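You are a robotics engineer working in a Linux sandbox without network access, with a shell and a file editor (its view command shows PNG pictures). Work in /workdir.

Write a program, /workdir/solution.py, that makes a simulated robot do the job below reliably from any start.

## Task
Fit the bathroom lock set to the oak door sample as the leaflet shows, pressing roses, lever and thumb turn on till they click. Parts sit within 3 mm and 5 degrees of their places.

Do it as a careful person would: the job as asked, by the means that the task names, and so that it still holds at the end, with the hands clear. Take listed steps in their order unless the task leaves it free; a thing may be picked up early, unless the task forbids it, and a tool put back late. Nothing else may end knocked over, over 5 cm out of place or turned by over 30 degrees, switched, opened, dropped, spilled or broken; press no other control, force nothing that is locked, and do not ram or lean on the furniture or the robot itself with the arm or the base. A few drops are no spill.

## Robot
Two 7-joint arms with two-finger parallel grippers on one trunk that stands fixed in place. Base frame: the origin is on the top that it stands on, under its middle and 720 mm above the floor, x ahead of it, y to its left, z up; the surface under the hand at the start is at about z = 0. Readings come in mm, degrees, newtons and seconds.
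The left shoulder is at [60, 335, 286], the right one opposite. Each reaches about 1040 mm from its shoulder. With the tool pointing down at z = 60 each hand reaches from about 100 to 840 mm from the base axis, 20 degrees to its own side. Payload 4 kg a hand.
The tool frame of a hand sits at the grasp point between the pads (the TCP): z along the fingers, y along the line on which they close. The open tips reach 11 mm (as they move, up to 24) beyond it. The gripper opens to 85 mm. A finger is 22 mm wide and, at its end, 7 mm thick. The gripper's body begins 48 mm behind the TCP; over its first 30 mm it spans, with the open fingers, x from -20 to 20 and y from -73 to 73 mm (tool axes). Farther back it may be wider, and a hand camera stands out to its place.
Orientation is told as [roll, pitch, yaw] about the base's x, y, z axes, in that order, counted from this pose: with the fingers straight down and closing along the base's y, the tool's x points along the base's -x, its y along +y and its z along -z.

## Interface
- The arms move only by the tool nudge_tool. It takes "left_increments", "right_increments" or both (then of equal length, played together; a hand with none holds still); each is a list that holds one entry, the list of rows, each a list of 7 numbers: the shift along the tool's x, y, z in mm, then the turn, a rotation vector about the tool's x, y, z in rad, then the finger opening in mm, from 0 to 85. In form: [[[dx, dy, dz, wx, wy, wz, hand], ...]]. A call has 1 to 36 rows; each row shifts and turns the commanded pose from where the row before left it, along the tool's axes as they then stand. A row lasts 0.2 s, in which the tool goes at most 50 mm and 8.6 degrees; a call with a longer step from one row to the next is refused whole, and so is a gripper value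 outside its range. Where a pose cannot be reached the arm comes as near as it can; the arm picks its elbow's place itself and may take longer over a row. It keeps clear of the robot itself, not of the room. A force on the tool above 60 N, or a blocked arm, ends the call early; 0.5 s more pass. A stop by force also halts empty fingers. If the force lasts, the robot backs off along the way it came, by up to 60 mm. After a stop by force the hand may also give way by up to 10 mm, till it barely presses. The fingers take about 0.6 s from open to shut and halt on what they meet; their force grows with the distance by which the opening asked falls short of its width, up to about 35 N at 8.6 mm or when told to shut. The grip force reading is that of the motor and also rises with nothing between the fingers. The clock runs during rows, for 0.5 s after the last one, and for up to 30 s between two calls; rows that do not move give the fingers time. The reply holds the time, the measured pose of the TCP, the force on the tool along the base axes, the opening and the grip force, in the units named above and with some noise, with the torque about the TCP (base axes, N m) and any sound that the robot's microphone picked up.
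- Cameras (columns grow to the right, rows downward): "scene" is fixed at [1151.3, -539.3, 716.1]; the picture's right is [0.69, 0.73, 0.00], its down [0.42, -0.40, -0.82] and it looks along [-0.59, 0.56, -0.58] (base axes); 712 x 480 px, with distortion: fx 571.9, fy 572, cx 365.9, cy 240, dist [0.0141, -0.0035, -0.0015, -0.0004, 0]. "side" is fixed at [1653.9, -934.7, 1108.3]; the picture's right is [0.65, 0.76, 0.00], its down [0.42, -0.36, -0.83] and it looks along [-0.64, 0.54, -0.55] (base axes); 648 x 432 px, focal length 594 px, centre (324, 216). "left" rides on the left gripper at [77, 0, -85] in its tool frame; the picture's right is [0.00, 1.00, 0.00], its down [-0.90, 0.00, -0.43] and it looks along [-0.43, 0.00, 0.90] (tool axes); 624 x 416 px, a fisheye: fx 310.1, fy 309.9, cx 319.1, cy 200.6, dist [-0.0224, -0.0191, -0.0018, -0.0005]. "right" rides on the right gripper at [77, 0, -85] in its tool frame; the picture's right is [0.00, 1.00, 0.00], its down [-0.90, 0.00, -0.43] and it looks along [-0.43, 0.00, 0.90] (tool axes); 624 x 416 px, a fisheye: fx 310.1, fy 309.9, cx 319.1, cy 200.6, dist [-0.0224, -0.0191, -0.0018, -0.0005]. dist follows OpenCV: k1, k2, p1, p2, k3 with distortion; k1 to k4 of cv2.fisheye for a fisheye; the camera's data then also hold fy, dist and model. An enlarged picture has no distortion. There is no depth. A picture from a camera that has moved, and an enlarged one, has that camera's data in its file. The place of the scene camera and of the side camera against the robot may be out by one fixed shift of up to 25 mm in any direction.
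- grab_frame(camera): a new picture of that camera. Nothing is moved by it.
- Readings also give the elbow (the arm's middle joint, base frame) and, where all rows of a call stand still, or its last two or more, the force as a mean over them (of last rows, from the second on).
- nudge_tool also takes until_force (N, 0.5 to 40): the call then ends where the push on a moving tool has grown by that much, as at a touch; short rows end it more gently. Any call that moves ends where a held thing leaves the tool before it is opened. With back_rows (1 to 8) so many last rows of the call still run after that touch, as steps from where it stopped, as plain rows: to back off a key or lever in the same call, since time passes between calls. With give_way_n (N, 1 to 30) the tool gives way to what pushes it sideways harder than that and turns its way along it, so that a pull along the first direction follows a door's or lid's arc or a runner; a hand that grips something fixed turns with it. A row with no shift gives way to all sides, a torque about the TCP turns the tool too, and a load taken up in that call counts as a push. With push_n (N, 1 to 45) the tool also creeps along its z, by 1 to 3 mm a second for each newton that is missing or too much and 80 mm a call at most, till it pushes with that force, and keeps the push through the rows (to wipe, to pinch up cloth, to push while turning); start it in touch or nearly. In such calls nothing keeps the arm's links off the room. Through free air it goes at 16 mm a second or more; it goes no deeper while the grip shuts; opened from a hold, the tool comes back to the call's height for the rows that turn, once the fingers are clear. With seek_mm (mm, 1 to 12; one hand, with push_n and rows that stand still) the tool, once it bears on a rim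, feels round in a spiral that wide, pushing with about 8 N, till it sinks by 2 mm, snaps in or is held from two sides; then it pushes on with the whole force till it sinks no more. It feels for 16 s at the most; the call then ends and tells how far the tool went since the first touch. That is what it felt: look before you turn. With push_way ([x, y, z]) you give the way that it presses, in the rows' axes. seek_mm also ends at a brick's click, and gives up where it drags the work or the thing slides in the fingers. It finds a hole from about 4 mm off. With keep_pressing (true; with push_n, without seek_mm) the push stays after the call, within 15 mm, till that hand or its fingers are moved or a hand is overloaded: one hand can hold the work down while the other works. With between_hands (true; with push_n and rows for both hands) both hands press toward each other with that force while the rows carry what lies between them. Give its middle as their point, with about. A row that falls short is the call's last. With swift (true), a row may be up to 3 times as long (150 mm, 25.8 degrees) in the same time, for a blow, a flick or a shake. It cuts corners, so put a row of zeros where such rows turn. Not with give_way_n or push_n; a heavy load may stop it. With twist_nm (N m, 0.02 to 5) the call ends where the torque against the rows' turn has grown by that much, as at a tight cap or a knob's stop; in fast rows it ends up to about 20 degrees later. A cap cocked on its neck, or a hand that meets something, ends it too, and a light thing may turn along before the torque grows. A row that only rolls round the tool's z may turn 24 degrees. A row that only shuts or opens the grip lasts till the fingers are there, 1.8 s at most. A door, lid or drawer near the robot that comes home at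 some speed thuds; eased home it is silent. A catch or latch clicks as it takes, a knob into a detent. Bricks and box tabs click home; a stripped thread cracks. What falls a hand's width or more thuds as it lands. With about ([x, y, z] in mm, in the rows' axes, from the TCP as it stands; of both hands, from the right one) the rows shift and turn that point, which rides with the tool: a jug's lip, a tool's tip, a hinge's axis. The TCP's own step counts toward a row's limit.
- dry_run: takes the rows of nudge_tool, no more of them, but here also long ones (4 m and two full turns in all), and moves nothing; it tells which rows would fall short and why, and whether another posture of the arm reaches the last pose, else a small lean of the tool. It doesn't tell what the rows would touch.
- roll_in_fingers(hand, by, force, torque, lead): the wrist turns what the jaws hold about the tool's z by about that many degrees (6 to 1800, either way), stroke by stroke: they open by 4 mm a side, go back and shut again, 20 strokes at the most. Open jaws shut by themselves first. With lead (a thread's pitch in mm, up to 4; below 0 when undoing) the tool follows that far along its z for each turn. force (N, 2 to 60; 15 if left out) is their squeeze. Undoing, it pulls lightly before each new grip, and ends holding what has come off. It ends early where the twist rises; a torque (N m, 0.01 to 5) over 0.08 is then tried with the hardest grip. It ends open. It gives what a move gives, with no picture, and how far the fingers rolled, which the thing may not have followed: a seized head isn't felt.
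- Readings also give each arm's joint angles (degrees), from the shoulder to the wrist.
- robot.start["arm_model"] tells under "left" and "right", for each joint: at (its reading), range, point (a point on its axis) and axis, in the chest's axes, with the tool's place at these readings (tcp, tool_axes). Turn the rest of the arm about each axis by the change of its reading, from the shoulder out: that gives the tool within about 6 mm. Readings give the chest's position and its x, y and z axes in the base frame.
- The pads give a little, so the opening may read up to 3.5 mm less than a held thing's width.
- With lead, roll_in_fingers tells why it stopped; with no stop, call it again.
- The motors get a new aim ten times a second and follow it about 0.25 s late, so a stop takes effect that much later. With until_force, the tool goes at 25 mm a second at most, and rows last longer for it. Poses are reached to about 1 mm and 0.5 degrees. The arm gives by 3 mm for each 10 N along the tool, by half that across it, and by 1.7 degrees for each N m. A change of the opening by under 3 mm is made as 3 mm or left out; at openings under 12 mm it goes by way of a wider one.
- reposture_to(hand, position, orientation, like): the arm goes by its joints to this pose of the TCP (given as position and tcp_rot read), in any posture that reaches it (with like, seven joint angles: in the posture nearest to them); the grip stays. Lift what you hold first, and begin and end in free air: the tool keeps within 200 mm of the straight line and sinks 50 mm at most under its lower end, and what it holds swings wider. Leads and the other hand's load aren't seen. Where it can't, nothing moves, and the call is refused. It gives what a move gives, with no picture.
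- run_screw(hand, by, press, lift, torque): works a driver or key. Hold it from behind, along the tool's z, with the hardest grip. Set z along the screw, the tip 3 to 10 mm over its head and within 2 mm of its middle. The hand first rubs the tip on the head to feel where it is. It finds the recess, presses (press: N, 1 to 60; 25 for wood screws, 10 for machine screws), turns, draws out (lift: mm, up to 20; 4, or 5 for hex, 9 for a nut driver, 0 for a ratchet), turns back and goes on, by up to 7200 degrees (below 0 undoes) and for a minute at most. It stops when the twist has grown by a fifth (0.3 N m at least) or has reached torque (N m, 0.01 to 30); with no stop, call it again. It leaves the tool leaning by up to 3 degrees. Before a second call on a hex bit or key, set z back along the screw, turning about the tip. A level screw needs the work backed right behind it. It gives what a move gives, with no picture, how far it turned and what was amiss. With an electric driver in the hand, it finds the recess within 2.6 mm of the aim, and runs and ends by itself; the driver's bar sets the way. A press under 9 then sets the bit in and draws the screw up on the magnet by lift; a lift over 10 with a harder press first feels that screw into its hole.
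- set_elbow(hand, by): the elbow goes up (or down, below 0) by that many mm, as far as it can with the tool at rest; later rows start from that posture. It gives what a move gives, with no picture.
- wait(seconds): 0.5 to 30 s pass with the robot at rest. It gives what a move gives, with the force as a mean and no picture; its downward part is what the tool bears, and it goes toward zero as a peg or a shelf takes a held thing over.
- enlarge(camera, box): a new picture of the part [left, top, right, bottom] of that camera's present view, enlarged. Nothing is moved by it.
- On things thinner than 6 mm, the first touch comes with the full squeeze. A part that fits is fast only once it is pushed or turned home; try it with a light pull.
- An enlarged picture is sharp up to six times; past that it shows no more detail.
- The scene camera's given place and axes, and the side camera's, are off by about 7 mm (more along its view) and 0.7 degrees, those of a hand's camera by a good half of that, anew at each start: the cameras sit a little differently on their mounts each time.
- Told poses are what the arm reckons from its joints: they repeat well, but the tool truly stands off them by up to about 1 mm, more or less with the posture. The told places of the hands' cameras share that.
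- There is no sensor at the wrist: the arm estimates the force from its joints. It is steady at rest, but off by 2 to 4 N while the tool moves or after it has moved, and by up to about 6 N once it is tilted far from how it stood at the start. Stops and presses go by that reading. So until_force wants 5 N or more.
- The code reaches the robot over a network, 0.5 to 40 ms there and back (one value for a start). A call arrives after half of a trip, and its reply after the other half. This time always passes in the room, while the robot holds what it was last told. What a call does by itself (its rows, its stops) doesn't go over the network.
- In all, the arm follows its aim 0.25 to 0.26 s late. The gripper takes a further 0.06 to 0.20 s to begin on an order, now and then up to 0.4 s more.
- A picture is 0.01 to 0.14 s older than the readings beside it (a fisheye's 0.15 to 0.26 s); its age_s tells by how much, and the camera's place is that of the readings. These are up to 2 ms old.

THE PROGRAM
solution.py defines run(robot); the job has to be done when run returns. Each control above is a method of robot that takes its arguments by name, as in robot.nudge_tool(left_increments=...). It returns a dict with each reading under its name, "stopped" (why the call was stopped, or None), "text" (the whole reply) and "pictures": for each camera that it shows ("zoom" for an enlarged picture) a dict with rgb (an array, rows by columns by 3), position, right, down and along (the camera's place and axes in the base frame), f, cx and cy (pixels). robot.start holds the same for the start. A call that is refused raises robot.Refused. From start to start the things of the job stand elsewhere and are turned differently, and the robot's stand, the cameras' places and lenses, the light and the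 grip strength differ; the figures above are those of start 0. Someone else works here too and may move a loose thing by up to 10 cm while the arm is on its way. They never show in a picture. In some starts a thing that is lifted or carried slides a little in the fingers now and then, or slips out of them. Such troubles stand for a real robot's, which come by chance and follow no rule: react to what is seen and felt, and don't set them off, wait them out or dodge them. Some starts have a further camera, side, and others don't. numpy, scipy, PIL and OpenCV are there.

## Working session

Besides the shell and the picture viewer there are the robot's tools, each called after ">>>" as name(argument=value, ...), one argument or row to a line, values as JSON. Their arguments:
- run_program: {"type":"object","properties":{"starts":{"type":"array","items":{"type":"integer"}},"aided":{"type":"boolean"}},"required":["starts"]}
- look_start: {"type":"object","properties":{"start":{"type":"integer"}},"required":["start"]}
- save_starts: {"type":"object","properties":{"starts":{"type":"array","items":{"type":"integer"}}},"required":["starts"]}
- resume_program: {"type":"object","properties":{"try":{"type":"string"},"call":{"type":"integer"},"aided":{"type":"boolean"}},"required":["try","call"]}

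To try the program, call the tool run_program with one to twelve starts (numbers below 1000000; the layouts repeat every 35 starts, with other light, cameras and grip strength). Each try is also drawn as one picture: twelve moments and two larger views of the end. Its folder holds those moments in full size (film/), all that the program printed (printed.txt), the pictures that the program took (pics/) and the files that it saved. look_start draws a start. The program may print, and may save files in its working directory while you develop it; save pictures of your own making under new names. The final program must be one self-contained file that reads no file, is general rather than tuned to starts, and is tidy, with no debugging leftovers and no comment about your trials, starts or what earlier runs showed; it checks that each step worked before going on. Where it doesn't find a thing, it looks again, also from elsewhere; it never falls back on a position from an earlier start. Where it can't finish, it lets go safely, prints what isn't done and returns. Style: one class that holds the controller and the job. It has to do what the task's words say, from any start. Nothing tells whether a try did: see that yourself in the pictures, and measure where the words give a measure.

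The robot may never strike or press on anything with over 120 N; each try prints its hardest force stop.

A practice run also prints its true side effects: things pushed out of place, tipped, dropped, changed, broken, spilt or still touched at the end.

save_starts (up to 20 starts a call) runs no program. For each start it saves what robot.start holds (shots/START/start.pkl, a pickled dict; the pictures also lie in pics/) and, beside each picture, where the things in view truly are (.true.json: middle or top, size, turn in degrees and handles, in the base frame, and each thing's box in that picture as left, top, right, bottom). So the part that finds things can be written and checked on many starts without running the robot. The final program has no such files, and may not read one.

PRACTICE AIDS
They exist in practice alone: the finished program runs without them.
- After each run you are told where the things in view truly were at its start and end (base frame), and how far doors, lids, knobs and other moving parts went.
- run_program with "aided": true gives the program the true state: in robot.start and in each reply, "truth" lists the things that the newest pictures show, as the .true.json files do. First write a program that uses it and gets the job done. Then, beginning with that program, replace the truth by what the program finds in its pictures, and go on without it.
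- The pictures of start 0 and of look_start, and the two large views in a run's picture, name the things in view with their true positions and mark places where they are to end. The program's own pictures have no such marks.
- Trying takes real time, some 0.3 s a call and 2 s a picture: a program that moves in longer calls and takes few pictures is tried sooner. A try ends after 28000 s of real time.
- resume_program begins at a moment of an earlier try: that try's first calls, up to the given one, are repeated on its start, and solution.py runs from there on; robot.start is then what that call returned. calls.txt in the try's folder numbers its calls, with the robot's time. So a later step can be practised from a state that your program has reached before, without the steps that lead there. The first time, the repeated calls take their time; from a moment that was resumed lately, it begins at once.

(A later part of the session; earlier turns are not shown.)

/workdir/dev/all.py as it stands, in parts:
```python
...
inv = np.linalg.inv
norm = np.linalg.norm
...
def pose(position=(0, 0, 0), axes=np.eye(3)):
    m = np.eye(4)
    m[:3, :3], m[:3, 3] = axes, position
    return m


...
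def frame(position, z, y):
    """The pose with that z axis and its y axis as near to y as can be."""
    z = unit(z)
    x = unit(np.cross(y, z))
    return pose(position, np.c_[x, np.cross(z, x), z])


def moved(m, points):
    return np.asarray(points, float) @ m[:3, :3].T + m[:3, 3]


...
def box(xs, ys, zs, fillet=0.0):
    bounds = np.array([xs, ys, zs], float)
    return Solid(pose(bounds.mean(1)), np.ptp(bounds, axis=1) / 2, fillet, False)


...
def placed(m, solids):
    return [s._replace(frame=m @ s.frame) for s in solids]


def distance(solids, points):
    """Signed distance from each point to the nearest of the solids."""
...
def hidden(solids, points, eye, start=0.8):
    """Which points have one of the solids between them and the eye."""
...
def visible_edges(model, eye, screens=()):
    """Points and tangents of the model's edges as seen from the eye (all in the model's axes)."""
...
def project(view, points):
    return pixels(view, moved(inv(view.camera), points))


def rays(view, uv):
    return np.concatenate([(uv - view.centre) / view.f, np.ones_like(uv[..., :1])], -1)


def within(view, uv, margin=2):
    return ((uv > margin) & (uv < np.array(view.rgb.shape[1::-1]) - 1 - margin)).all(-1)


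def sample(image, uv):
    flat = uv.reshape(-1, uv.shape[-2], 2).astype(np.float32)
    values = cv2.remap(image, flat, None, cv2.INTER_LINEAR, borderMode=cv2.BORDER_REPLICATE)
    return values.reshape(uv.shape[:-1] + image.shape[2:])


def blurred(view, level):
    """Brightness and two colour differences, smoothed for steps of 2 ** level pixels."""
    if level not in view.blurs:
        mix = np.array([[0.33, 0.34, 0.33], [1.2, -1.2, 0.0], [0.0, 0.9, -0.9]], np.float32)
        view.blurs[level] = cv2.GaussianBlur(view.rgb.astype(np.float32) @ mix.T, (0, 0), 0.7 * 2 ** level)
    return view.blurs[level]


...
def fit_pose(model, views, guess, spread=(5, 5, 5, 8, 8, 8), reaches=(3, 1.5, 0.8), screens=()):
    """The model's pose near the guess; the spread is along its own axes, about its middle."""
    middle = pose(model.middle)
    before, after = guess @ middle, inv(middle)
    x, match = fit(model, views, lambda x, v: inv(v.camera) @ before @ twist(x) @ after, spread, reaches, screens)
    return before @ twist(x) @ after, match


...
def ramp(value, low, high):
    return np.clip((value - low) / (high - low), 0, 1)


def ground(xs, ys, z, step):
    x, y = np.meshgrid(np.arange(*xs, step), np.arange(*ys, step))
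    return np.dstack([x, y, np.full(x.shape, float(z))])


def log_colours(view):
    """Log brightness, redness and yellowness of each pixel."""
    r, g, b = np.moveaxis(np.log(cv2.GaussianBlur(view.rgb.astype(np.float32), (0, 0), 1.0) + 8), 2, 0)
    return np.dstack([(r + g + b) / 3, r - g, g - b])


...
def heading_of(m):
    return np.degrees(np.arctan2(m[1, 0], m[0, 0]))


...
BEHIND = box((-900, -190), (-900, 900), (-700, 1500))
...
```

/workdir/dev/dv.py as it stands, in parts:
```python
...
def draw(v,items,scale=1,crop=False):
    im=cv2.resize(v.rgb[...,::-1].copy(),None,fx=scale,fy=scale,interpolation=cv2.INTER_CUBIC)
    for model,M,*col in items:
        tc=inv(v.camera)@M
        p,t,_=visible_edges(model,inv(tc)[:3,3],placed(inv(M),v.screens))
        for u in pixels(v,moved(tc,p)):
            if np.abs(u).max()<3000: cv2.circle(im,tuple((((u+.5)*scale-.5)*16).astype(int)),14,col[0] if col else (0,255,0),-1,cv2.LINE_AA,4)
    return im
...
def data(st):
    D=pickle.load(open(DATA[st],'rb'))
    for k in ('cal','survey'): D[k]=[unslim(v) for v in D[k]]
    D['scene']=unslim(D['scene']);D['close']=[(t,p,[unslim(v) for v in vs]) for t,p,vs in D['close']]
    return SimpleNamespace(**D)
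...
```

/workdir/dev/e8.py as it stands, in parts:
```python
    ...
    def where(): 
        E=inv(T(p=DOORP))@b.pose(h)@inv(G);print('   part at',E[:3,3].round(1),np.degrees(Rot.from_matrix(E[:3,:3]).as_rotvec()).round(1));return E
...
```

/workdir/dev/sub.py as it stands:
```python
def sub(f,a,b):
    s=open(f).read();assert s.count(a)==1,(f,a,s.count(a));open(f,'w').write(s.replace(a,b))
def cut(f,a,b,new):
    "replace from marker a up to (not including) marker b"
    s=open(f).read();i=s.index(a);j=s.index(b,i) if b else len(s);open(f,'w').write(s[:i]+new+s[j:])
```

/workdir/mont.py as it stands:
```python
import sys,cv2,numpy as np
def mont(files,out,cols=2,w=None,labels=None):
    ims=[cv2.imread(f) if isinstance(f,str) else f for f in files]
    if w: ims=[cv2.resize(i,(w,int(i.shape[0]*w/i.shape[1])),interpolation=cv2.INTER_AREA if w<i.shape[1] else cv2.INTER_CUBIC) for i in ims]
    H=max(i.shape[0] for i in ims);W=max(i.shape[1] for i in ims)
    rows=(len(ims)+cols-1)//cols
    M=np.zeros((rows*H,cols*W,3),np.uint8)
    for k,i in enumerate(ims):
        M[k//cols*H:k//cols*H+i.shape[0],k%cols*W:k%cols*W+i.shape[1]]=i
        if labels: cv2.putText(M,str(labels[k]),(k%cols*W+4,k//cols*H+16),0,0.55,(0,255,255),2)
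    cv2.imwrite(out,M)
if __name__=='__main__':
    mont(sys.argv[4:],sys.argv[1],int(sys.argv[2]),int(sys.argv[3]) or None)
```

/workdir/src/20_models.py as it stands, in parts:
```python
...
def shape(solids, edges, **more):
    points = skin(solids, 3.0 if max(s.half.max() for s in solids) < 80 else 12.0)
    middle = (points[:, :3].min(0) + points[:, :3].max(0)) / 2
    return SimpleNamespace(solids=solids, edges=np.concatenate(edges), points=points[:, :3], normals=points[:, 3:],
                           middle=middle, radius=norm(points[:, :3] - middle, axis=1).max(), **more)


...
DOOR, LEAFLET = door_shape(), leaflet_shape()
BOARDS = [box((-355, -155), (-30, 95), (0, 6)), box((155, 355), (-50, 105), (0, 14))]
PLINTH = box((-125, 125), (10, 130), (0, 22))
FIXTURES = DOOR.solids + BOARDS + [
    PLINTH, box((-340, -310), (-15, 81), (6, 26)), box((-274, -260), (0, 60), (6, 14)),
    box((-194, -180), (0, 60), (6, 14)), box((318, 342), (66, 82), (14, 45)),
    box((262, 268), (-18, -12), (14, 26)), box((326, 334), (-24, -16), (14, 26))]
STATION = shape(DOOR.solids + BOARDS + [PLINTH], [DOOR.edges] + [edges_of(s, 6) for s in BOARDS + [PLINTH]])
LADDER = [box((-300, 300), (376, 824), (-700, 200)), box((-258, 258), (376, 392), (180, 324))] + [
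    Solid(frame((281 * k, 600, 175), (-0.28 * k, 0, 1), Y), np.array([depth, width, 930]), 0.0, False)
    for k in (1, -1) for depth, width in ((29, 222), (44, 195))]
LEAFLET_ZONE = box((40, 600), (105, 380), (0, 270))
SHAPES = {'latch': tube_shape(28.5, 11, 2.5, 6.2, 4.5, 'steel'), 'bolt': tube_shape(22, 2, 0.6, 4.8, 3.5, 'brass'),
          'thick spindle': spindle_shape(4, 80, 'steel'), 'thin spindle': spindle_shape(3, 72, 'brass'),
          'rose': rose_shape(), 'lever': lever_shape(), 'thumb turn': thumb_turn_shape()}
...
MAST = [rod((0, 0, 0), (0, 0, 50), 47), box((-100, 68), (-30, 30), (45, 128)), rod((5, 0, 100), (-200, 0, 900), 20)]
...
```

View /workdir/v/a.png

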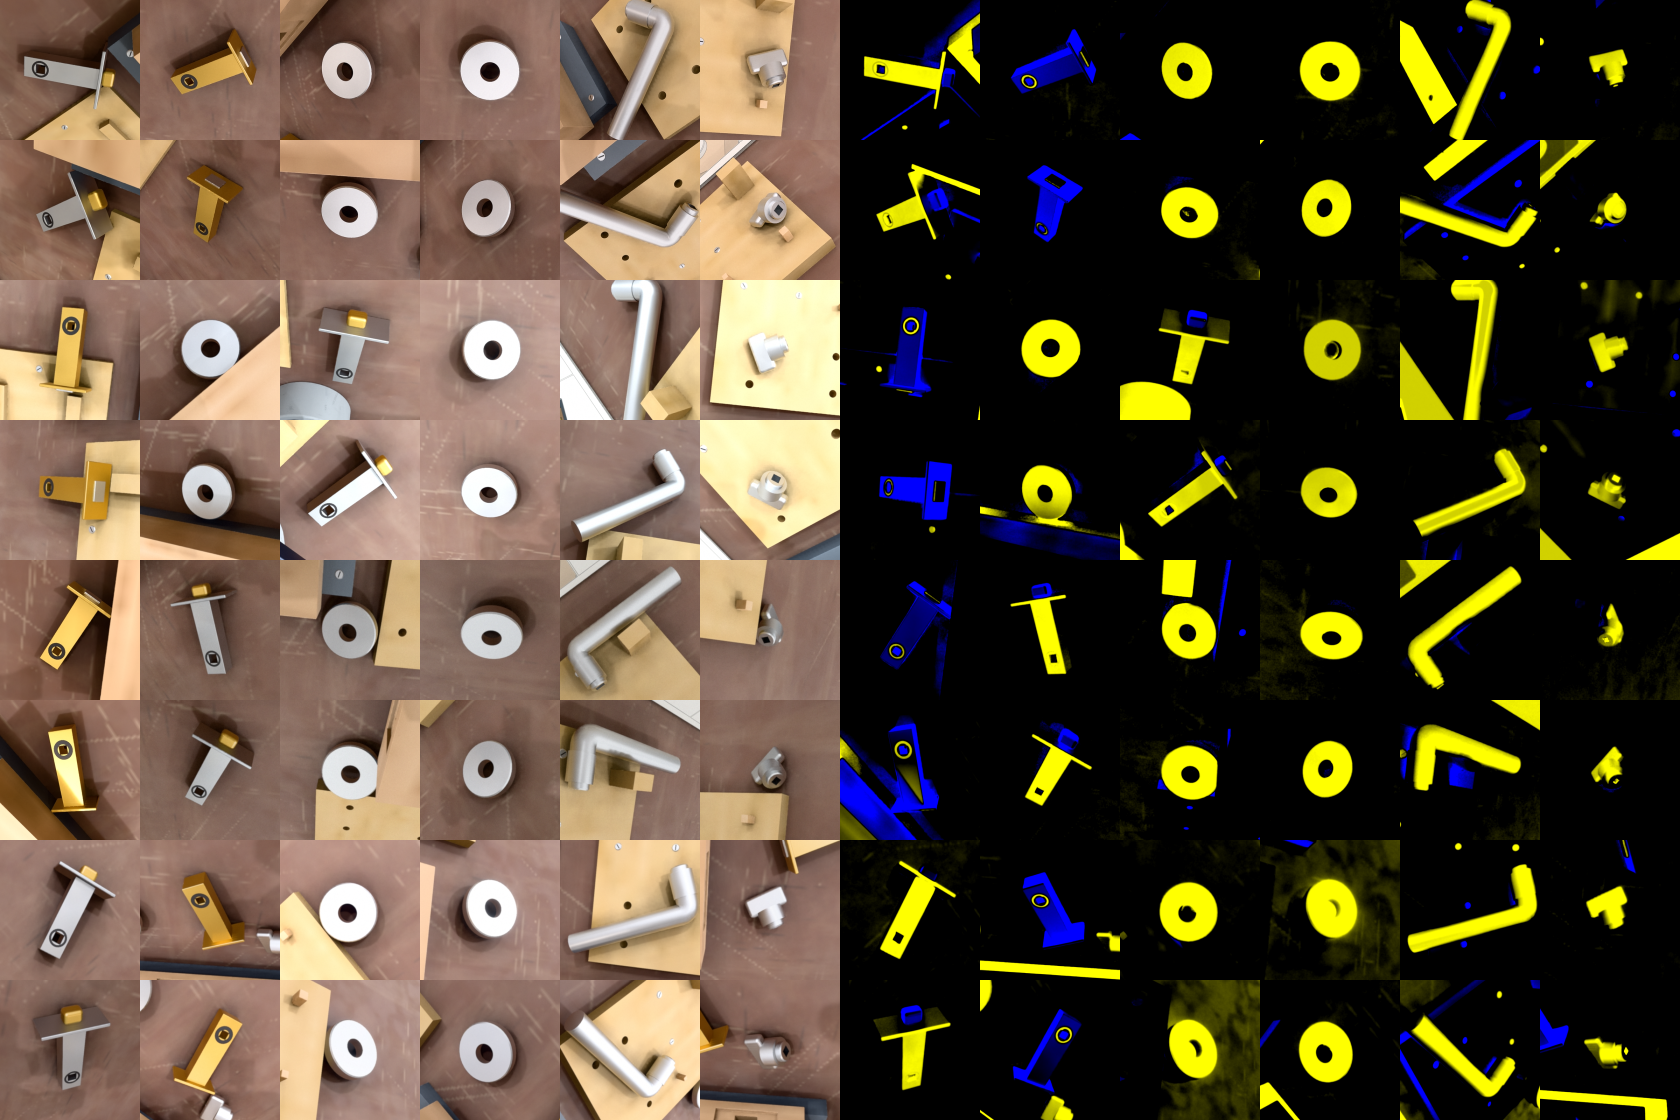

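```bash
cd /workdir && cat > src/40_parts.py <<'E'


# ---------------------------------------------------------------- finding the loose parts

def read_metal(view, door, furniture):
    """Adds maps to the view: for steel and for brass, the evidence for and against it in each pixel."""
    height, width = view.rgb.shape[:2]
    coarse = (width // 4, height // 4)
    uv = (np.dstack(np.meshgrid(*map(np.arange, coarse))) + 0.5) * (width, height) / coarse - 0.5
    eye, sights = view.camera[:3, 3], rays(view, uv.reshape(-1, 2)) @ view.camera[:3, :3].T
    spots = eye + sights * (eye[2] - 6) / np.maximum(-sights[:, 2:], 1e-3)
    local = moved(inv(door), spots)
    known = distance([WORKTOP], local) < 0
    tall = [s for s in furniture + view.screens if distance([s], spots[known] + 42 * Z).min(initial=0) < 400
            and (s.frame[2, 3] + np.abs(s.frame[2, :3]) @ s.half > 46 or s.half.min() > 10.5 and s.half.max() > 100)]
    known[known] = ~hidden(tall, spots[known], eye, -8)
    colours = log_colours(view)
    small, to_board = cv2.resize(colours, coarse, interpolation=cv2.INTER_AREA).reshape(-1, 3), distance(BOARDS, local - 3 * Z)
    samples = np.concatenate([small[known & (to_board > 15)], small[known & (to_board < -2)] - (0.5, -0.11, 0.22)])
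    tone = colours - np.median(samples if len(samples) > 30 else small, 0)
    known = cv2.resize(cv2.erode(np.float32(known).reshape(coarse[::-1]), np.ones((3, 3))), (width, height))
    steel = ramp(-tone[..., 1] - tone[..., 2], 0.1, 0.26) * ramp(tone[..., 0], -0.9, -0.5)
    brass = ramp(tone[..., 2], 0.35, 0.55) * ramp(tone[..., 0], -1.0, -0.6)
    view.metal = {name: np.float32(np.dstack([m, 1 - m]) * known[..., None]) for name, m in (('steel', steel), ('brass', brass))}
    return view


def metal_spots(views, door, colour):
    """Places on the worktop where the views agree on seeing that metal, the clearest first."""
    grid = moved(door, ground(*((c - h, c + h) for c, h in zip(WORKTOP.frame[:2, 3], WORKTOP.half)), 0, 3))
    best = np.zeros(grid.shape[:2], np.float32)
    for height in (12, 20, 30):
        seen = np.zeros(grid.shape[:2] + (2,), np.float32)
        for view in views:
            uv = project(view, grid + height * Z)
            seen += sample(view.metal[colour], uv) * within(view, uv)[..., None]
        best = np.maximum(best, cv2.GaussianBlur(seen[..., 0] / (seen.sum(2) + 0.3), (0, 0), 1.5))
    count, labels = cv2.connectedComponents(np.uint8(best > 0.3))
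    blobs = sorted((labels == k for k in range(1, count)), key=lambda blob: -best[blob].sum())
    return [grid[blob] for blob in blobs if blob.sum() >= 8]


def cover(model, views, poses, blur):
    """How much of its metal the model covers in each pose, less the background that it covers.
    Sides count little against it, since they mirror the table."""
    pick = np.linspace(0, len(model.points) - 1, int(170 + 250 / blur)).astype(int)
    turns = np.float32(poses[:, :3, :3]).swapaxes(1, 2)
    points, normals = np.float32(model.points[pick]) @ turns + np.float32(poses[:, None, :3, 3]), np.float32(model.normals[pick]) @ turns
    upward, total = np.clip(0.25 + normals[..., 2], 0.1, 1), np.zeros(len(poses))
    for view in views:
        back = np.float32(inv(view.camera))
        sights = np.float32(view.camera[:3, 3]) - points
        reach = norm(sights.mean((0, 1)))
        local = points @ back[:3, :3].T + back[:3, 3]
        uv = np.float32(view.centre) + np.float32(view.f) * local[..., :2] / local[..., 2:]
        key = model.colour, round(blur * view.f / reach + 0.5)
        if key not in view.blurs:
            view.blurs[key] = cv2.GaussianBlur(view.metal[model.colour], (0, 0), key[1])
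        seen = cv2.remap(view.blurs[key], uv, None, cv2.INTER_LINEAR)
        facing = np.maximum(np.einsum('ijk,ijk->ij', sights, normals), 0) / reach
        total += (facing * (seen[..., 0] - upward * seen[..., 1])).mean(1)
    lowest = points[..., 2].min(1)
    return 4 * total / len(views) - 0.01 * np.maximum(np.abs(lowest - 9) - 10, 0)


def likely_poses(model, views, spots, random, lean):
    """Poses over the spots that cover the most metal, climbed to from random ones, unlike each other."""
    count = 3000
    upward = random.uniform(np.cos(np.radians(lean)), 1, count)
    angles = np.c_[random.uniform(0, 2 * np.pi, count), np.arccos(upward), random.uniform(0, 2 * np.pi, count)]
    turns = Rotation.from_euler('ZYZ', angles).as_matrix()
    middles = (spots[random.integers(len(spots), size=count)] + spots[random.integers(len(spots), size=count)]) / 2
    middles[:, 2] = random.uniform(0, 12, count) - ((model.points[::7] - model.middle) @ turns[:, 2].T).min(0)

    def as_poses():
        poses = np.tile(np.eye(4), (len(turns), 1, 1))
        poses[:, :3, :3], poses[:, :3, 3] = turns, middles - turns @ model.middle
        return poses

    best = np.argsort(-cover(model, views, as_poses(), 5))
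    for keep, blur, step in ((160, 4, 6), (120, 3, 4), (90, 2.5, 3), (70, 2, 2), (60, 1.5, 1.5), (50, 1, 1), (40, 1, 0.7)):
        turns, middles = np.repeat(turns[best[:keep]], 12, 0), np.repeat(middles[best[:keep]], 12, 0)
        noise = random.normal(0, step, (keep, 12, 6)) * (random.random((keep, 12, 6)) < 0.6)
        noise[:, 0] = 0
        noise = noise.reshape(-1, 6)
        turns = turns @ Rotation.from_rotvec(noise[:, 3:] / model.arms).as_matrix()
        middles = middles + noise[:, :3] * (1, 1, 0.6)
        scores = cover(model, views, as_poses(), blur).reshape(keep, 12) - (turns[:, 2, 2] < np.cos(np.radians(min(lean + 10, 180)))).reshape(keep, 12)
        best = (np.arange(keep) * 12 + scores.argmax(1))[np.argsort(-scores.max(1))]
    found = []
    for m in as_poses()[best]:
        if all(unlike(model, m, other) > 2.5 for other in found):
            found.append(m)
    return found


def unlike(model, a, b):
    """How far the model's surface in one pose stands out of the model in the other."""
    return float(np.percentile(distance(model.solids, moved(inv(a) @ b, model.points[::5])), 97))


def settle(model, views, guess, furniture=(), reaches=(3, 1.5, 0.8)):
    """Fits the edges near the guess; gives how well edges and colour then agree, and the pose."""
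    m, match = fit_pose(model, views, guess, (5, 5, 5, 10, 10, 10), reaches, furniture)
    return match + 0.5 * cover(model, views, m[None], 1)[0], m


def search(model, views, spots, random, furniture, lean=None, tries=6):
    guesses = likely_poses(model, views, spots, random, lean or model.lean)
    return max((settle(model, views, m, furniture) for m in guesses[:tries]), key=lambda found: found[0])
E
python3 - <<'E'
exec(open('dev/sub.py').read())
sub('src/20_models.py',"""    return SimpleNamespace(solids=solids, edges=np.concatenate(edges), points=points[:, :3], normals=points[:, 3:],
                           middle=middle, radius=norm(points[:, :3] - middle, axis=1).max(), **more)
""","""    arms = np.sqrt(points[:, :3].var(0).sum() - points[:, :3].var(0))
    return SimpleNamespace(solids=solids, edges=np.concatenate(edges), points=points[:, :3], normals=points[:, 3:],
                           middle=middle, arms=arms, radius=norm(points[:, :3] - middle, axis=1).max(), **more)
""")
sub('src/20_models.py',"LEAFLET_ZONE =","WORKTOP = box((-520, 560), (-400, 335), (-50, 50))\nLEAFLET_ZONE =")
E
cat >> dev/dv.py <<'E'
KIND={'tubular latch':'latch','tubular bolt':'bolt','door rose':'rose','lever handle':'lever','thumb turn':'thumb turn','thick spindle':'thick spindle','thin spindle':'thin spindle'}
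def furn(D): return placed(D.door,FIXTURES+LADDER)+placed(D.leaflet,LEAFLET.solids)+MAST+[BEHIND]
def err(t,m):
    sh=SHAPES[KIND[t['name']]];e=moved(m,sh.middle)-t['centre'];tilt=np.degrees(np.arccos(np.clip(m[2,2],-1,1)))
    return e,tilt-t['tilt'],(heading_of(m)-t['yaw']+90)%180-90
def crop(v,items,p,r=75,size=200):
    c=project(v,np.array(p,float));h=r*v.f/norm(p-v.camera[:3,3]);k=size/(2*h)
    w=SimpleNamespace(**vars(v));w.rgb=cv2.warpAffine(v.rgb,np.array([[k,0,size/2-k*c[0]],[0,k,size/2-k*c[1]]]),(size,size),flags=cv2.INTER_CUBIC);w.f=v.f*k;w.centre=(v.centre-c)*k+size/2
    return draw(w,items)
E
cat > dev/t3.py <<'E'
exec(open('/workdir/dev/dv.py').read())
rnd=np.random.default_rng(0);ims=[]
for st in map(int,sys.argv[1:]):
    D=data(st);F=furn(D)
    for t,p,vs in D.close:
        if 'spindle' in t['name']: continue
        t0=time.time();vs=[read_metal(v,D.door,F) for v in vs[:2]];t1=time.time()
        sh=SHAPES[KIND[t['name']]];spots=p+rnd.normal(0,12,(50,3))
        g=likely_poses(sh,vs,spots,rnd,sh.lean);t2=time.time()
        r=[settle(sh,vs,m,F) for m in g[:6]];k=int(np.argmax([x[0] for x in r]));sc,m=r[k]
        e,dt,dy=err(t,m)
        print(st,'%-14s'%t['name'],'sc %.2f cov %.2f k%d/%d'%(sc,cover(sh,vs,m[None],1)[0],k,len(g)),e.round(1),'tilt %d %+.0f yaw %+.0f'%(t['tilt'],dt,dy),np.round([x[0] for x in r],2),'%.1f %.1f %.1f'%(t1-t0,t2-t1,time.time()-t2))
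E
python3 dev/t3.py 19 3 11 12
```

```text
19 tubular latch  sc 0.23 cov 0.23 k3/35 [-2.2  5.4  3.7] tilt 9 +3 yaw +2 [0.21 0.23 0.21 0.23 0.19 0.2 ] 0.7 0.7 0.6
19 tubular bolt   sc 0.73 cov 0.37 k2/31 [-0.2  0.4  0.3] tilt 4 -0 yaw +0 [0.73 0.73 0.73 0.73 0.73 0.46] 0.7 0.7 0.6
19 door rose      sc 1.09 cov 0.97 k0/22 [0.  0.8 0.3] tilt 0 +0 yaw +41 [1.09 1.09 1.08 1.08 1.08 1.08] 0.6 0.7 0.4
19 door rose      sc 1.12 cov 1.04 k1/32 [-0.   0.7  0.2] tilt 0 +0 yaw +74 [1.1  1.12 1.11 1.11 1.12 1.1 ] 0.7 0.7 0.5
19 lever handle   sc 0.77 cov 0.60 k0/37 [-0.3  0.8  1.1] tilt 93 +0 yaw +1 [0.77 0.71 0.56 0.54 0.54 0.7 ] 0.6 0.9 0.6
19 thumb turn     sc 0.48 cov 0.55 k4/37 [-0.4  5.6 -4.8] tilt 112 -81 yaw -14 [0.41 0.4  0.45 0.42 0.48 0.41] 0.7 0.7 0.4
3 tubular bolt   sc 0.81 cov 0.54 k1/24 [ 0.5 -0.1  0.1] tilt 9 -0 yaw +0 [0.74 0.81 0.74 0.81 0.61 0.42] 0.6 0.6 0.5
3 door rose      sc 0.98 cov 1.00 k0/36 [-0.1 -0.7  0.9] tilt 0 +0 yaw -85 [0.98 0.98 0.98 0.98 0.98 0.98] 0.7 0.7 0.5
3 tubular latch  sc 0.58 cov 0.17 k5/35 [ 0.   0.7 -0.9] tilt 4 -0 yaw -0 [0.17 0.26 0.18 0.18 0.16 0.58] 0.6 0.7 0.5
3 door rose      sc 0.96 cov 1.02 k1/33 [ 0.1 -0.2 -0.3] tilt 0 +0 yaw +21 [0.95 0.96 0.94 0.95 0.95 0.94] 0.7 0.6 0.4
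3 lever handle   sc 0.66 cov 0.70 k5/38 [-0.6 -0.6  1.6] tilt 93 +1 yaw +2 [0.51 0.64 0.48 0.53 0.55 0.66] 0.7 0.9 0.5
3 thumb turn     sc 0.13 cov -0.01 k1/22 [ 1.9  0.3 -7.5] tilt 112 -31 yaw +89 [0.09 0.13 0.09 0.1  0.09 0.11] 0.7 0.6 0.5
11 tubular bolt   sc 0.21 cov 0.14 k0/39 [ 14.5 -45.3  16.7] tilt 4 +20 yaw -77 [0.21 0.16 0.15 0.13 0.12 0.09] 0.7 0.7 0.5
11 tubular latch  sc 0.31 cov 0.24 k5/36 [ 1.8 -0.2  4.4] tilt 4 +15 yaw -2 [0.25 0.21 0.23 0.26 0.29 0.31] 0.6 0.8 0.5
11 door rose      sc 0.91 cov 1.00 k5/25 [ 0.4  0.8 -0.8] tilt 21 +0 yaw -1 [0.89 0.9  0.91 0.84 0.9  0.91] 0.7 0.6 0.5
11 door rose      sc 0.92 cov 0.91 k4/19 [ 0.2  0.9 -1. ] tilt 0 +0 yaw -29 [0.91 0.91 0.91 0.9  0.92 0.9 ] 0.6 0.6 0.4
11 lever handle   sc 0.53 cov 0.61 k3/40 [ 0.4  3.9 -6.4] tilt 93 -41 yaw +7 [0.53 0.5  0.47 0.53 0.5  0.5 ] 0.6 0.8 0.6
11 thumb turn     sc 0.27 cov 0.34 k3/36 [0.2 0.2 4.9] tilt 112 +13 yaw -6 [0.27 0.26 0.25 0.27 0.24 0.24] 0.6 0.8 0.4
12 tubular latch  sc 0.57 cov 0.28 k0/32 [-0.2  1.4 -0.1] tilt 4 -0 yaw -0 [0.57 0.36 0.47 0.22 0.57 0.35] 0.6 0.6 0.5
12 tubular bolt   sc 0.61 cov 0.28 k1/25 [-0.8  1.4  0.1] tilt 4 -0 yaw +0 [0.61 0.61 0.61 0.34 0.33 0.61] 0.7 0.6 0.6
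12 door rose      sc 0.86 cov 0.95 k5/36 [-0.8  1.7 -0.6] tilt 0 +0 yaw -87 [0.86 0.86 0.8  0.86 0.8  0.86] 0.7 0.7 0.4
12 door rose      sc 0.92 cov 0.99 k4/21 [-0.3  2.  -0.8] tilt 0 +0 yaw -58 [0.89 0.91 0.92 0.88 0.92 0.89] 0.7 0.6 0.5
12 lever handle   sc 0.55 cov 0.54 k2/40 [-2.3  0.7  0.7] tilt 93 +0 yaw +7 [0.4  0.39 0.55 0.54 0.46 0.42] 0.6 0.9 0.5
12 thumb turn     sc 0.35 cov 0.50 k1/34 [3.3 2.9 2.3] tilt 112 -69 yaw +29 [0.32 0.35 0.32 0.31 0.32 0.29] 0.8 0.7 0.4
```

```bash
cd /workdir && cat > dev/t4.py <<'E'
exec(open('/workdir/dev/dv.py').read())
rnd=np.random.default_rng(0);ims=[]
for st,name in ((19,'latch'),(19,'thumb'),(3,'thumb'),(11,'bolt'),(11,'lever'),(11,'thumb'),(12,'thumb'),(3,'latch')):
    D=data(st);F=furn(D)
    for t,p,vs in D.close:
        if name not in t['name']: continue
        vs=[read_metal(v,D.door,F) for v in vs[:2]]
        sh=SHAPES[KIND[t['name']]];spots=p+rnd.normal(0,12,(50,3))
        g=likely_poses(sh,vs,spots,rnd,sh.lean)
        for v in vs:
            ims.append(crop(v,[(sh,g[0])],t['centre'],sh.radius*1.3))
            w=SimpleNamespace(**vars(v));M=v.metal[sh.colour];w.rgb=np.uint8(np.dstack([M[...,0]*255,M[...,0]*255,M[...,1]*140]))
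            ims.append(crop(w,[],t['centre'],sh.radius*1.3))
mont(ims,'v/a.png',8)
E
python3 dev/t4.py
```

```text
(no output)
```

View /workdir/v/a.png

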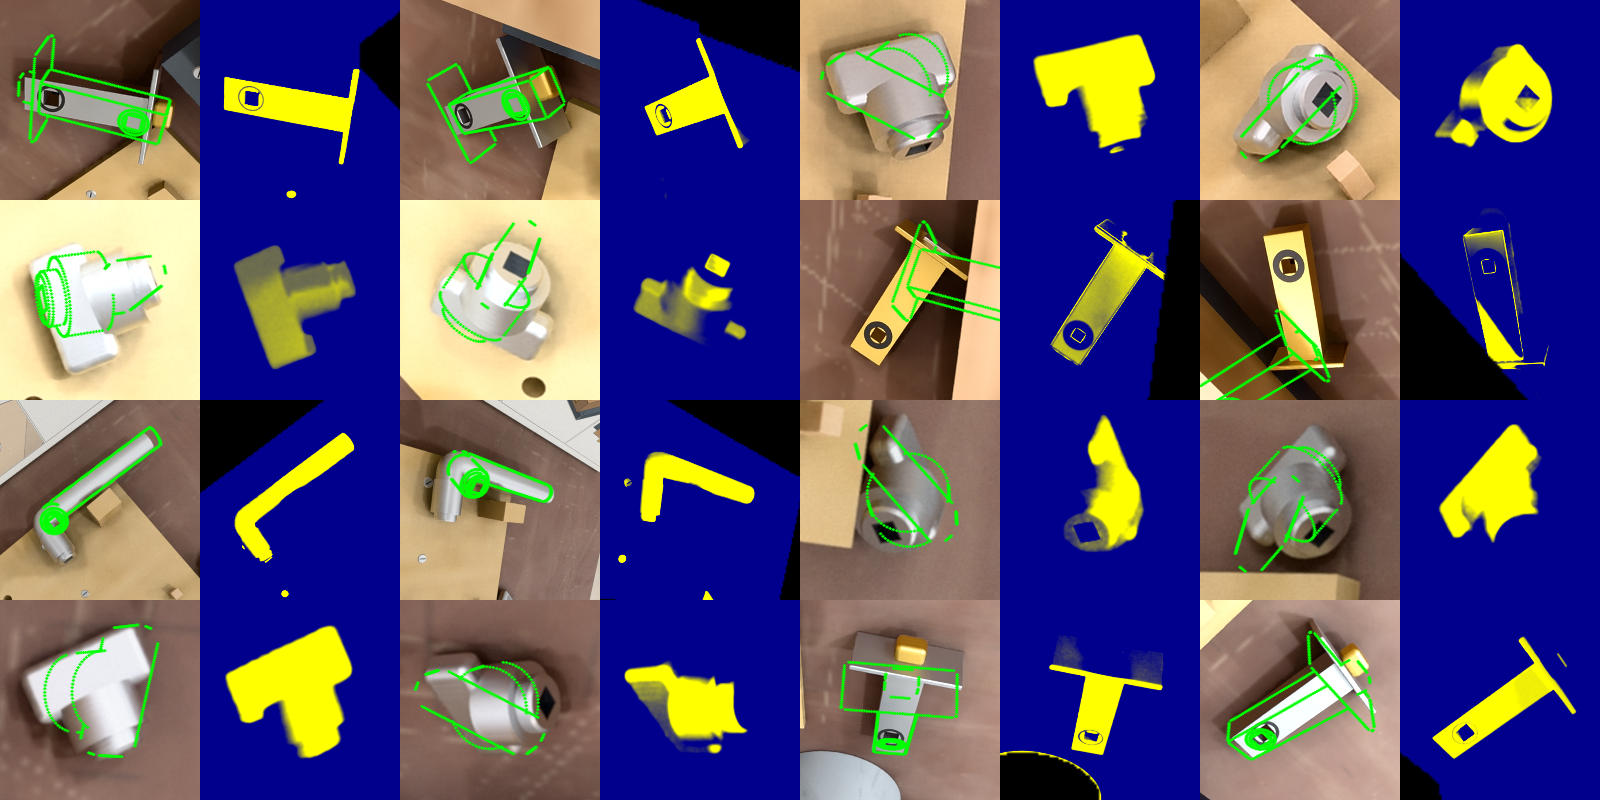

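```bash
cd /workdir && cat > src/40_parts.py <<'E'


# ---------------------------------------------------------------- finding the loose parts

def read_metal(view, door, furniture):
    """Adds maps to the view: for steel and for brass, the evidence for and against it in each pixel.
    Pixels whose background is not plain table or board count neither way."""
    size = view.rgb.shape[1::-1]
    coarse = (size[0] // 5, size[1] // 5)
    uv = (np.dstack(np.meshgrid(*map(np.arange, coarse))) + 0.5) * size / coarse - 0.5
    eye, sights = view.camera[:3, 3], rays(view, uv.reshape(-1, 2)) @ view.camera[:3, :3].T
    spots = eye + sights * (eye[2] - 6) / np.maximum(-sights[:, 2:], 1e-3)
    local = moved(inv(door), spots)
    known = distance([WORKTOP], local) < 0
    large = [s for s in furniture if s.half.min() > 10.5 or s.half.max() > 150] + view.screens
    known[known] = ~hidden(large, spots[known], eye, -8)
    to_board = distance(BOARDS, local - 3 * Z)
    near_board = (to_board < 16) | hidden(RACKS, local, moved(inv(door), eye))
    _, red, yellow = np.moveaxis(log_colours(view), 2, 0)

    def usual(image, where, otherwise):
        values = cv2.resize(image, coarse, interpolation=cv2.INTER_AREA).ravel()[known & where]
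        return np.median(values) if len(values) > 60 else otherwise

    def spread_out(values, operation):
        return cv2.resize(operation(np.float32(values).reshape(coarse[::-1]), np.ones((3, 3))), size)

    warmth = min(usual(red + yellow, ~near_board, 0.38), usual(red + yellow, to_board < -2, 0.38))
    table = usual(yellow, ~near_board, 0.15)
    board = usual(yellow, to_board < -2, table + 0.3)
    lit = ramp(view.rgb.max(2), 40, 70)
    steel = ramp(warmth - red - yellow, 0.08, 0.21) * lit
    brass = ramp(yellow - spread_out(np.where(near_board, board, table), cv2.dilate), 0.13, 0.3) * lit
    weight = spread_out(known, cv2.erode)[..., None]
    view.metal = {name: np.float32(np.dstack([m, 1 - m]) * weight) for name, m in (('steel', steel), ('brass', brass))}
    return view


def edge_distances(view):
    """For eight directions, each pixel's distance from a faint and from a clear edge that runs that way."""
    if 'edges' not in view.blurs:
        image = blurred(view, 0.5)
        dx, dy = (cv2.Sobel(image, -1, *d) / (0.5 + image[..., :1] / 240) for d in ((1, 0), (0, 1)))
        strongest = (dx ** 2 + dy ** 2).argmax(2)[..., None]
        dx, dy = (np.take_along_axis(d, strongest, 2)[..., 0] for d in (dx, dy))
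        heading = np.arctan2(dx, -dy) * 8 / np.pi
        found = [cv2.Canny(np.int16(dx), np.int16(dy), 0.7 * level, level, L2gradient=True) > 0 for level in (22, 70)]
        view.blurs['edges'] = np.array([np.dstack([
            cv2.distanceTransform(np.uint8(~(edges & (np.abs((heading - k + 4) % 8 - 4) < 1.1))), cv2.DIST_L2, 3)
            for edges in found]) for k in range(8)], np.float16)
    return view.blurs['edges']


def metal_spots(views, door, colour):
    """Patches of the worktop where the views agree on seeing that metal, the clearest first."""
    grid = moved(door, ground(*((c - h, c + h) for c, h in zip(WORKTOP.frame[:2, 3], WORKTOP.half)), 0, 3))
    best = np.zeros(grid.shape[:2], np.float32)
    for height in (12, 20, 30):
        seen = np.zeros(grid.shape[:2] + (2,), np.float32)
        for view in views:
            uv = project(view, grid + height * Z)
            seen += sample(view.metal[colour], uv) * within(view, uv)[..., None]
        best = np.maximum(best, cv2.GaussianBlur(seen[..., 0] / (seen.sum(2) + 0.3), (0, 0), 1.5))
    count, labels = cv2.connectedComponents(np.uint8(best > 0.3))
    blobs = sorted((labels == k for k in range(1, count)), key=lambda blob: -best[blob].sum())
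    return [grid[blob] for blob in blobs if blob.sum() >= 8]


def aspects(model):
    """What shows of the model from all round: edge points, their tangents, face points, their normals."""
    if not hasattr(model, 'aspects'):
        k = np.arange(200) + 0.5
        sights = np.c_[np.cos(2.4 * k), np.sin(2.4 * k), 0 * k] * np.sqrt(1 - (1 - k / 100) ** 2)[:, None] + (1 - k / 100)[:, None] * Z
        tables, areas = [], []
        for sight in sights:
            p, t, _ = visible_edges(model, model.middle + 300 * sight)
            flat = model.points @ frame(0 * Z, sight, X + 0.37 * Y)[:3, :3]
            order = np.argsort(-flat[:, 2] - 2 * model.normals @ sight)
            shown = order[np.unique(np.floor(flat[order, :2] / 3.5) @ (1, 1000), return_index=True)[1]]
            edge, face = (np.linspace(0, n - 1, 90).astype(int) for n in (len(p), len(shown)))
            tables.append([p[edge], t[edge], model.points[shown[face]], model.normals[shown[face]]])
            areas.append(len(shown))
        model.aspects = sights, np.float32(tables), np.array(areas) / max(areas)
    return model.aspects


def agreement(model, views, poses, blur):
    """How well the model in each pose agrees with the views, in edges and in colour, give or take blur mm.
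    Sides that lack the colour count little against it, since they mirror the table."""
    sights, tables, areas = aspects(model)
    middles, total = moved_by_each(poses, model.middle), np.zeros(len(poses))
    for view in views:
        to_eye = view.camera[:3, 3] - middles
        aspect = ((to_eye[:, None] @ poses[:, :3, :3])[:, 0] @ sights.T).argmax(1)
        scale = view.f / norm(to_eye.mean(0))
        to_camera = np.float32(inv(view.camera) @ poses)
        turned = (tables[aspect].reshape(len(poses), -1, 3) @ to_camera[:, :3, :3].swapaxes(1, 2)).reshape(len(poses), 4, -1, 3)
        edge, face = (turned[:, i] + to_camera[:, None, :3, 3] for i in (0, 2))
        uv, ahead, inner = (np.float32(view.centre) + np.float32(view.f) * p[..., :2] / p[..., 2:] for p in (edge, edge + turned[:, 1], face))
        heading = np.rint(np.arctan2(ahead[..., 1] - uv[..., 1], ahead[..., 0] - uv[..., 0]) * 8 / np.pi).astype(int) % 8
        column, row = (np.clip(uv[..., i] + 0.5, 0, view.rgb.shape[1 - i] - 1).astype(int) for i in (0, 1))
        misses = np.float32(edge_distances(view)[heading, row, column]) / max(blur * scale, 1.2)
        key = model.colour, round(blur * scale / 2 + 0.5)
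        if key not in view.blurs:
            view.blurs[key] = cv2.GaussianBlur(view.metal[model.colour], (0, 0), key[1])
        seen = cv2.remap(view.blurs[key], inner, None, cv2.INTER_LINEAR)
        upward = np.clip(0.25 + turned[:, 3] @ np.float32(view.camera[2, :3]), 0.1, 1)
        total += (1 / (1 + misses ** 2)).mean((1, 2)) + 0.6 * areas[aspect] * (seen[..., 0] - upward * seen[..., 1]).mean(1)
    lowest = (poses[:, 2, :3] @ model.points[::5].T).min(1) + poses[:, 2, 3]
    return total / len(views) - 0.01 * np.maximum(np.abs(lowest - 9) - 10, 0)


def moved_by_each(poses, point):
    return poses[:, :3, :3] @ point + poses[:, :3, 3]


def likely_poses(model, views, spots, random, lean):
    """Poses over the spots that agree best with the views, climbed to from random ones, unlike each other."""
    count = 4000
    upward = random.uniform(np.cos(np.radians(lean)), 1, count)
    angles = np.c_[random.uniform(0, 2 * np.pi, count), np.arccos(upward), random.uniform(0, 2 * np.pi, count)]
    turns = Rotation.from_euler('ZYZ', angles).as_matrix()
    middles = (spots[random.integers(len(spots), size=count)] + spots[random.integers(len(spots), size=count)]) / 2
    middles[:, 2] = random.uniform(0, 14, count) - ((model.points[::7] - model.middle) @ turns[:, 2].T).min(0)

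    def as_poses():
        poses = np.tile(np.eye(4), (len(turns), 1, 1))
        poses[:, :3, :3], poses[:, :3, 3] = turns, middles - turns @ model.middle
        return poses

    best = np.argsort(-agreement(model, views, as_poses(), 6))
    for keep, blur, step in ((300, 5, 5), (200, 4, 4), (150, 3, 3), (120, 2.5, 2.5), (100, 2, 2), (80, 1.5, 1.5), (60, 1.2, 1), (40, 1, 0.7)):
        turns, middles = np.repeat(turns[best[:keep]], 12, 0), np.repeat(middles[best[:keep]], 12, 0)
        noise = random.normal(0, step, (keep, 12, 6)) * (random.random((keep, 12, 6)) < 0.5)
        noise[:, 0] = 0
        noise = noise.reshape(-1, 6)
        turns = turns @ Rotation.from_rotvec(noise[:, 3:] / model.arms).as_matrix()
        middles = middles + noise[:, :3] * (1, 1, 0.6)
        toppled = turns[:, 2, 2] < np.cos(np.radians(min(lean + 10, 180)))
        scores = (agreement(model, views, as_poses(), blur) - toppled).reshape(keep, 12)
        best = (np.arange(keep) * 12 + scores.argmax(1))[np.argsort(-scores.max(1))]
    found = []
    for m in as_poses()[best]:
        if all(unlike(model, m, other) > 2.5 for other in found):
            found.append(m)
    return found


def unlike(model, a, b):
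    """How far the model's surface in one pose stands out of the model in the other."""
    return float(np.percentile(distance(model.solids, moved(inv(a) @ b, model.points[::5])), 97))


def settle(model, views, guess, furniture=(), reaches=(4, 2, 1, 0.7)):
    """Fits the edges near the guess; gives how well the model then agrees with the views, and its pose."""
    m, match = fit_pose(model, views, guess, (5, 5, 5, 10, 10, 10), reaches, furniture)
    return (match + agreement(model, views, m[None], 0.8)[0]) / 2, m


def search(model, views, spots, random, furniture, lean=None, tries=6):
    guesses = likely_poses(model, views, spots, random, lean or model.lean)
    return max((settle(model, views, m, furniture) for m in guesses[:tries]), key=lambda found: found[0])
E
python3 - <<'E'
exec(open('dev/sub.py').read())
cut('src/20_models.py',"FIXTURES = ","STATION =","""RACKS = BOARDS + [box((-340, -310), (-15, 81), (6, 26)), box((-274, -260), (0, 60), (6, 14)),
                  box((-194, -180), (0, 60), (6, 14)), box((318, 342), (66, 82), (14, 45)),
                  box((262, 268), (-18, -12), (14, 26)), box((326, 334), (-24, -16), (14, 26))]
FIXTURES = DOOR.solids + [PLINTH] + RACKS
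""")
sub('dev/t3.py',"cover(sh,vs,m[None],1)[0]","agreement(sh,vs,m[None],.8)[0]")
E
python3 dev/t3.py 19 3 11 12
```

```text
19 tubular latch  sc 0.78 cov 1.01 k1/26 [-0.9  0.4  0.1] tilt 9 +0 yaw -0 [0.78 0.78 0.74 0.78 0.74 0.78] 0.5 1.5 0.7
19 tubular bolt   sc 0.90 cov 1.27 k0/21 [-0.2  0.4  0.2] tilt 4 -0 yaw +0 [0.9 0.9 0.9 0.9 0.9 0.9] 0.4 1.4 0.8
19 door rose      sc 0.94 cov 1.28 k3/17 [0.  0.8 0.3] tilt 0 +0 yaw -58 [0.92 0.92 0.93 0.94 0.93 0.92] 0.4 1.4 0.6
19 door rose      sc 0.94 cov 1.29 k5/26 [-0.1  0.7 -0. ] tilt 0 +0 yaw -49 [0.93 0.93 0.93 0.93 0.94 0.94] 0.5 1.2 0.5
19 lever handle   sc 0.76 cov 1.06 k3/36 [-0.3  0.8  1.1] tilt 93 +0 yaw +1 [0.76 0.7  0.6  0.76 0.59 0.74] 0.5 1.9 0.7
19 thumb turn     sc 0.78 cov 1.03 k2/35 [-0.7  1.2  0.5] tilt 112 -0 yaw +0 [0.77 0.77 0.78 0.5  0.78 0.56] 0.4 1.4 0.7
3 tubular bolt   sc 0.84 cov 1.14 k0/23 [ 0.5 -0.1  0.1] tilt 9 -0 yaw +0 [0.84 0.84 0.84 0.81 0.84 0.84] 0.4 1.2 0.6
3 door rose      sc 0.84 cov 1.21 k5/18 [-0.  -0.7  0.9] tilt 0 +0 yaw -39 [0.84 0.82 0.83 0.84 0.83 0.84] 0.4 1.0 0.6
3 tubular latch  sc 0.77 cov 1.06 k5/22 [ 0.   0.7 -0.9] tilt 4 -0 yaw -0 [0.77 0.77 0.77 0.77 0.63 0.77] 0.4 1.2 0.7
3 door rose      sc 0.84 cov 1.25 k1/18 [ 0.2 -0.1 -0.5] tilt 0 +0 yaw -27 [0.84 0.84 0.83 0.84 0.84 0.84] 0.4 1.0 0.5
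3 lever handle   sc 0.66 cov 0.98 k4/38 [-0.7 -0.2  1. ] tilt 93 +0 yaw +1 [0.63 0.64 0.66 0.65 0.66 0.65] 0.4 1.4 0.6
3 thumb turn     sc 0.65 cov 0.92 k3/22 [ 0.2  0.5 -0.3] tilt 112 -0 yaw +0 [0.64 0.62 0.64 0.65 0.64 0.55] 0.4 1.2 0.5
11 tubular bolt   sc 0.94 cov 1.24 k4/25 [ 0.  -0.8  0.1] tilt 4 -0 yaw -0 [0.94 0.94 0.94 0.94 0.94 0.94] 0.5 1.3 0.7
11 tubular latch  sc 0.71 cov 0.99 k0/31 [ 0.2  0.7 -1.3] tilt 4 -0 yaw -0 [0.71 0.71 0.61 0.71 0.6  0.71] 0.4 1.3 0.8
11 door rose      sc 0.77 cov 1.13 k0/17 [ 0.4  0.8 -0.8] tilt 21 +0 yaw +21 [0.77 0.77 0.74 0.76 0.74 0.75] 0.4 1.2 0.5
11 door rose      sc 0.75 cov 1.05 k1/23 [ 0.2  0.9 -1. ] tilt 0 +0 yaw -27 [0.75 0.75 0.75 0.73 0.74 0.73] 0.5 1.1 0.5
11 lever handle   sc 0.60 cov 0.95 k0/39 [-0.   1.5  0.5] tilt 93 -3 yaw -48 [0.6  0.56 0.57 0.52 0.57 0.56] 0.4 1.4 0.7
11 thumb turn     sc 0.60 cov 0.85 k4/27 [ 0.2  1.1 -0.1] tilt 112 -0 yaw -1 [0.48 0.41 0.42 0.44 0.6  0.39] 0.4 1.1 0.6
12 tubular latch  sc 0.71 cov 0.99 k3/26 [-0.2  1.4 -0. ] tilt 4 -0 yaw -0 [0.71 0.71 0.71 0.71 0.71 0.7 ] 0.4 1.2 0.6
12 tubular bolt   sc 0.81 cov 1.15 k4/15 [-0.8  1.4  0.1] tilt 4 -0 yaw +0 [0.81 0.81 0.81 0.81 0.81 0.81] 0.5 1.2 0.8
12 door rose      sc 0.80 cov 1.20 k1/34 [-0.8  1.7 -0.6] tilt 0 +0 yaw -34 [0.78 0.8  0.78 0.79 0.79 0.78] 0.4 1.3 0.6
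12 door rose      sc 0.84 cov 1.28 k1/17 [-0.3  2.  -0.8] tilt 0 +0 yaw +10 [0.8  0.84 0.81 0.82 0.82 0.83] 0.4 1.1 0.6
12 lever handle   sc 0.59 cov 0.90 k2/36 [-2.3  0.7  0.8] tilt 93 +0 yaw +8 [0.53 0.54 0.59 0.55 0.59 0.52] 0.4 1.4 0.6
12 thumb turn     sc 0.62 cov 0.90 k4/36 [0.6 1.2 0.6] tilt 112 -0 yaw +2 [0.61 0.57 0.53 0.55 0.62 0.61] 0.5 1.2 0.5
```

```bash
cd /workdir && cat > dev/t4.py <<'E'
exec(open('/workdir/dev/dv.py').read())
rnd=np.random.default_rng(0);ims=[]
for st,name in ((19,'lever'),(3,'lever'),(11,'lever'),(12,'lever')):
    D=data(st);F=furn(D)
    for t,p,vs in D.close:
        if name not in t['name']: continue
        vs=[read_metal(v,D.door,F) for v in vs[:2]]
        sh=SHAPES[KIND[t['name']]];spots=p+rnd.normal(0,12,(50,3))
        sc,m=search(sh,vs,spots,rnd,F);print(sc,err(t,m))
        for v in vs:
            ims.append(crop(v,[(sh,m)],t['centre'],sh.radius*1.1,420))
mont(ims,'v/a.png',4)
E
python3 dev/t4.py
```

```text
0.7309022993036243 (array([-0.73,  1.2 ,  1.7 ]), np.float64(0.491911733747429), np.float64(14.88414372919388))
0.657993576007127 (array([-0.94, -0.14,  1.87]), np.float64(0.4331673202931938), np.float64(1.2030911451300312))
0.6048359468960639 (array([0.01, 1.51, 0.49]), np.float64(-2.6309072010789833), np.float64(-56.71130917283582))
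0.5920087675779896 (array([-2.32,  0.67,  0.76]), np.float64(0.5421193351826616), np.float64(7.61128326355896))
```

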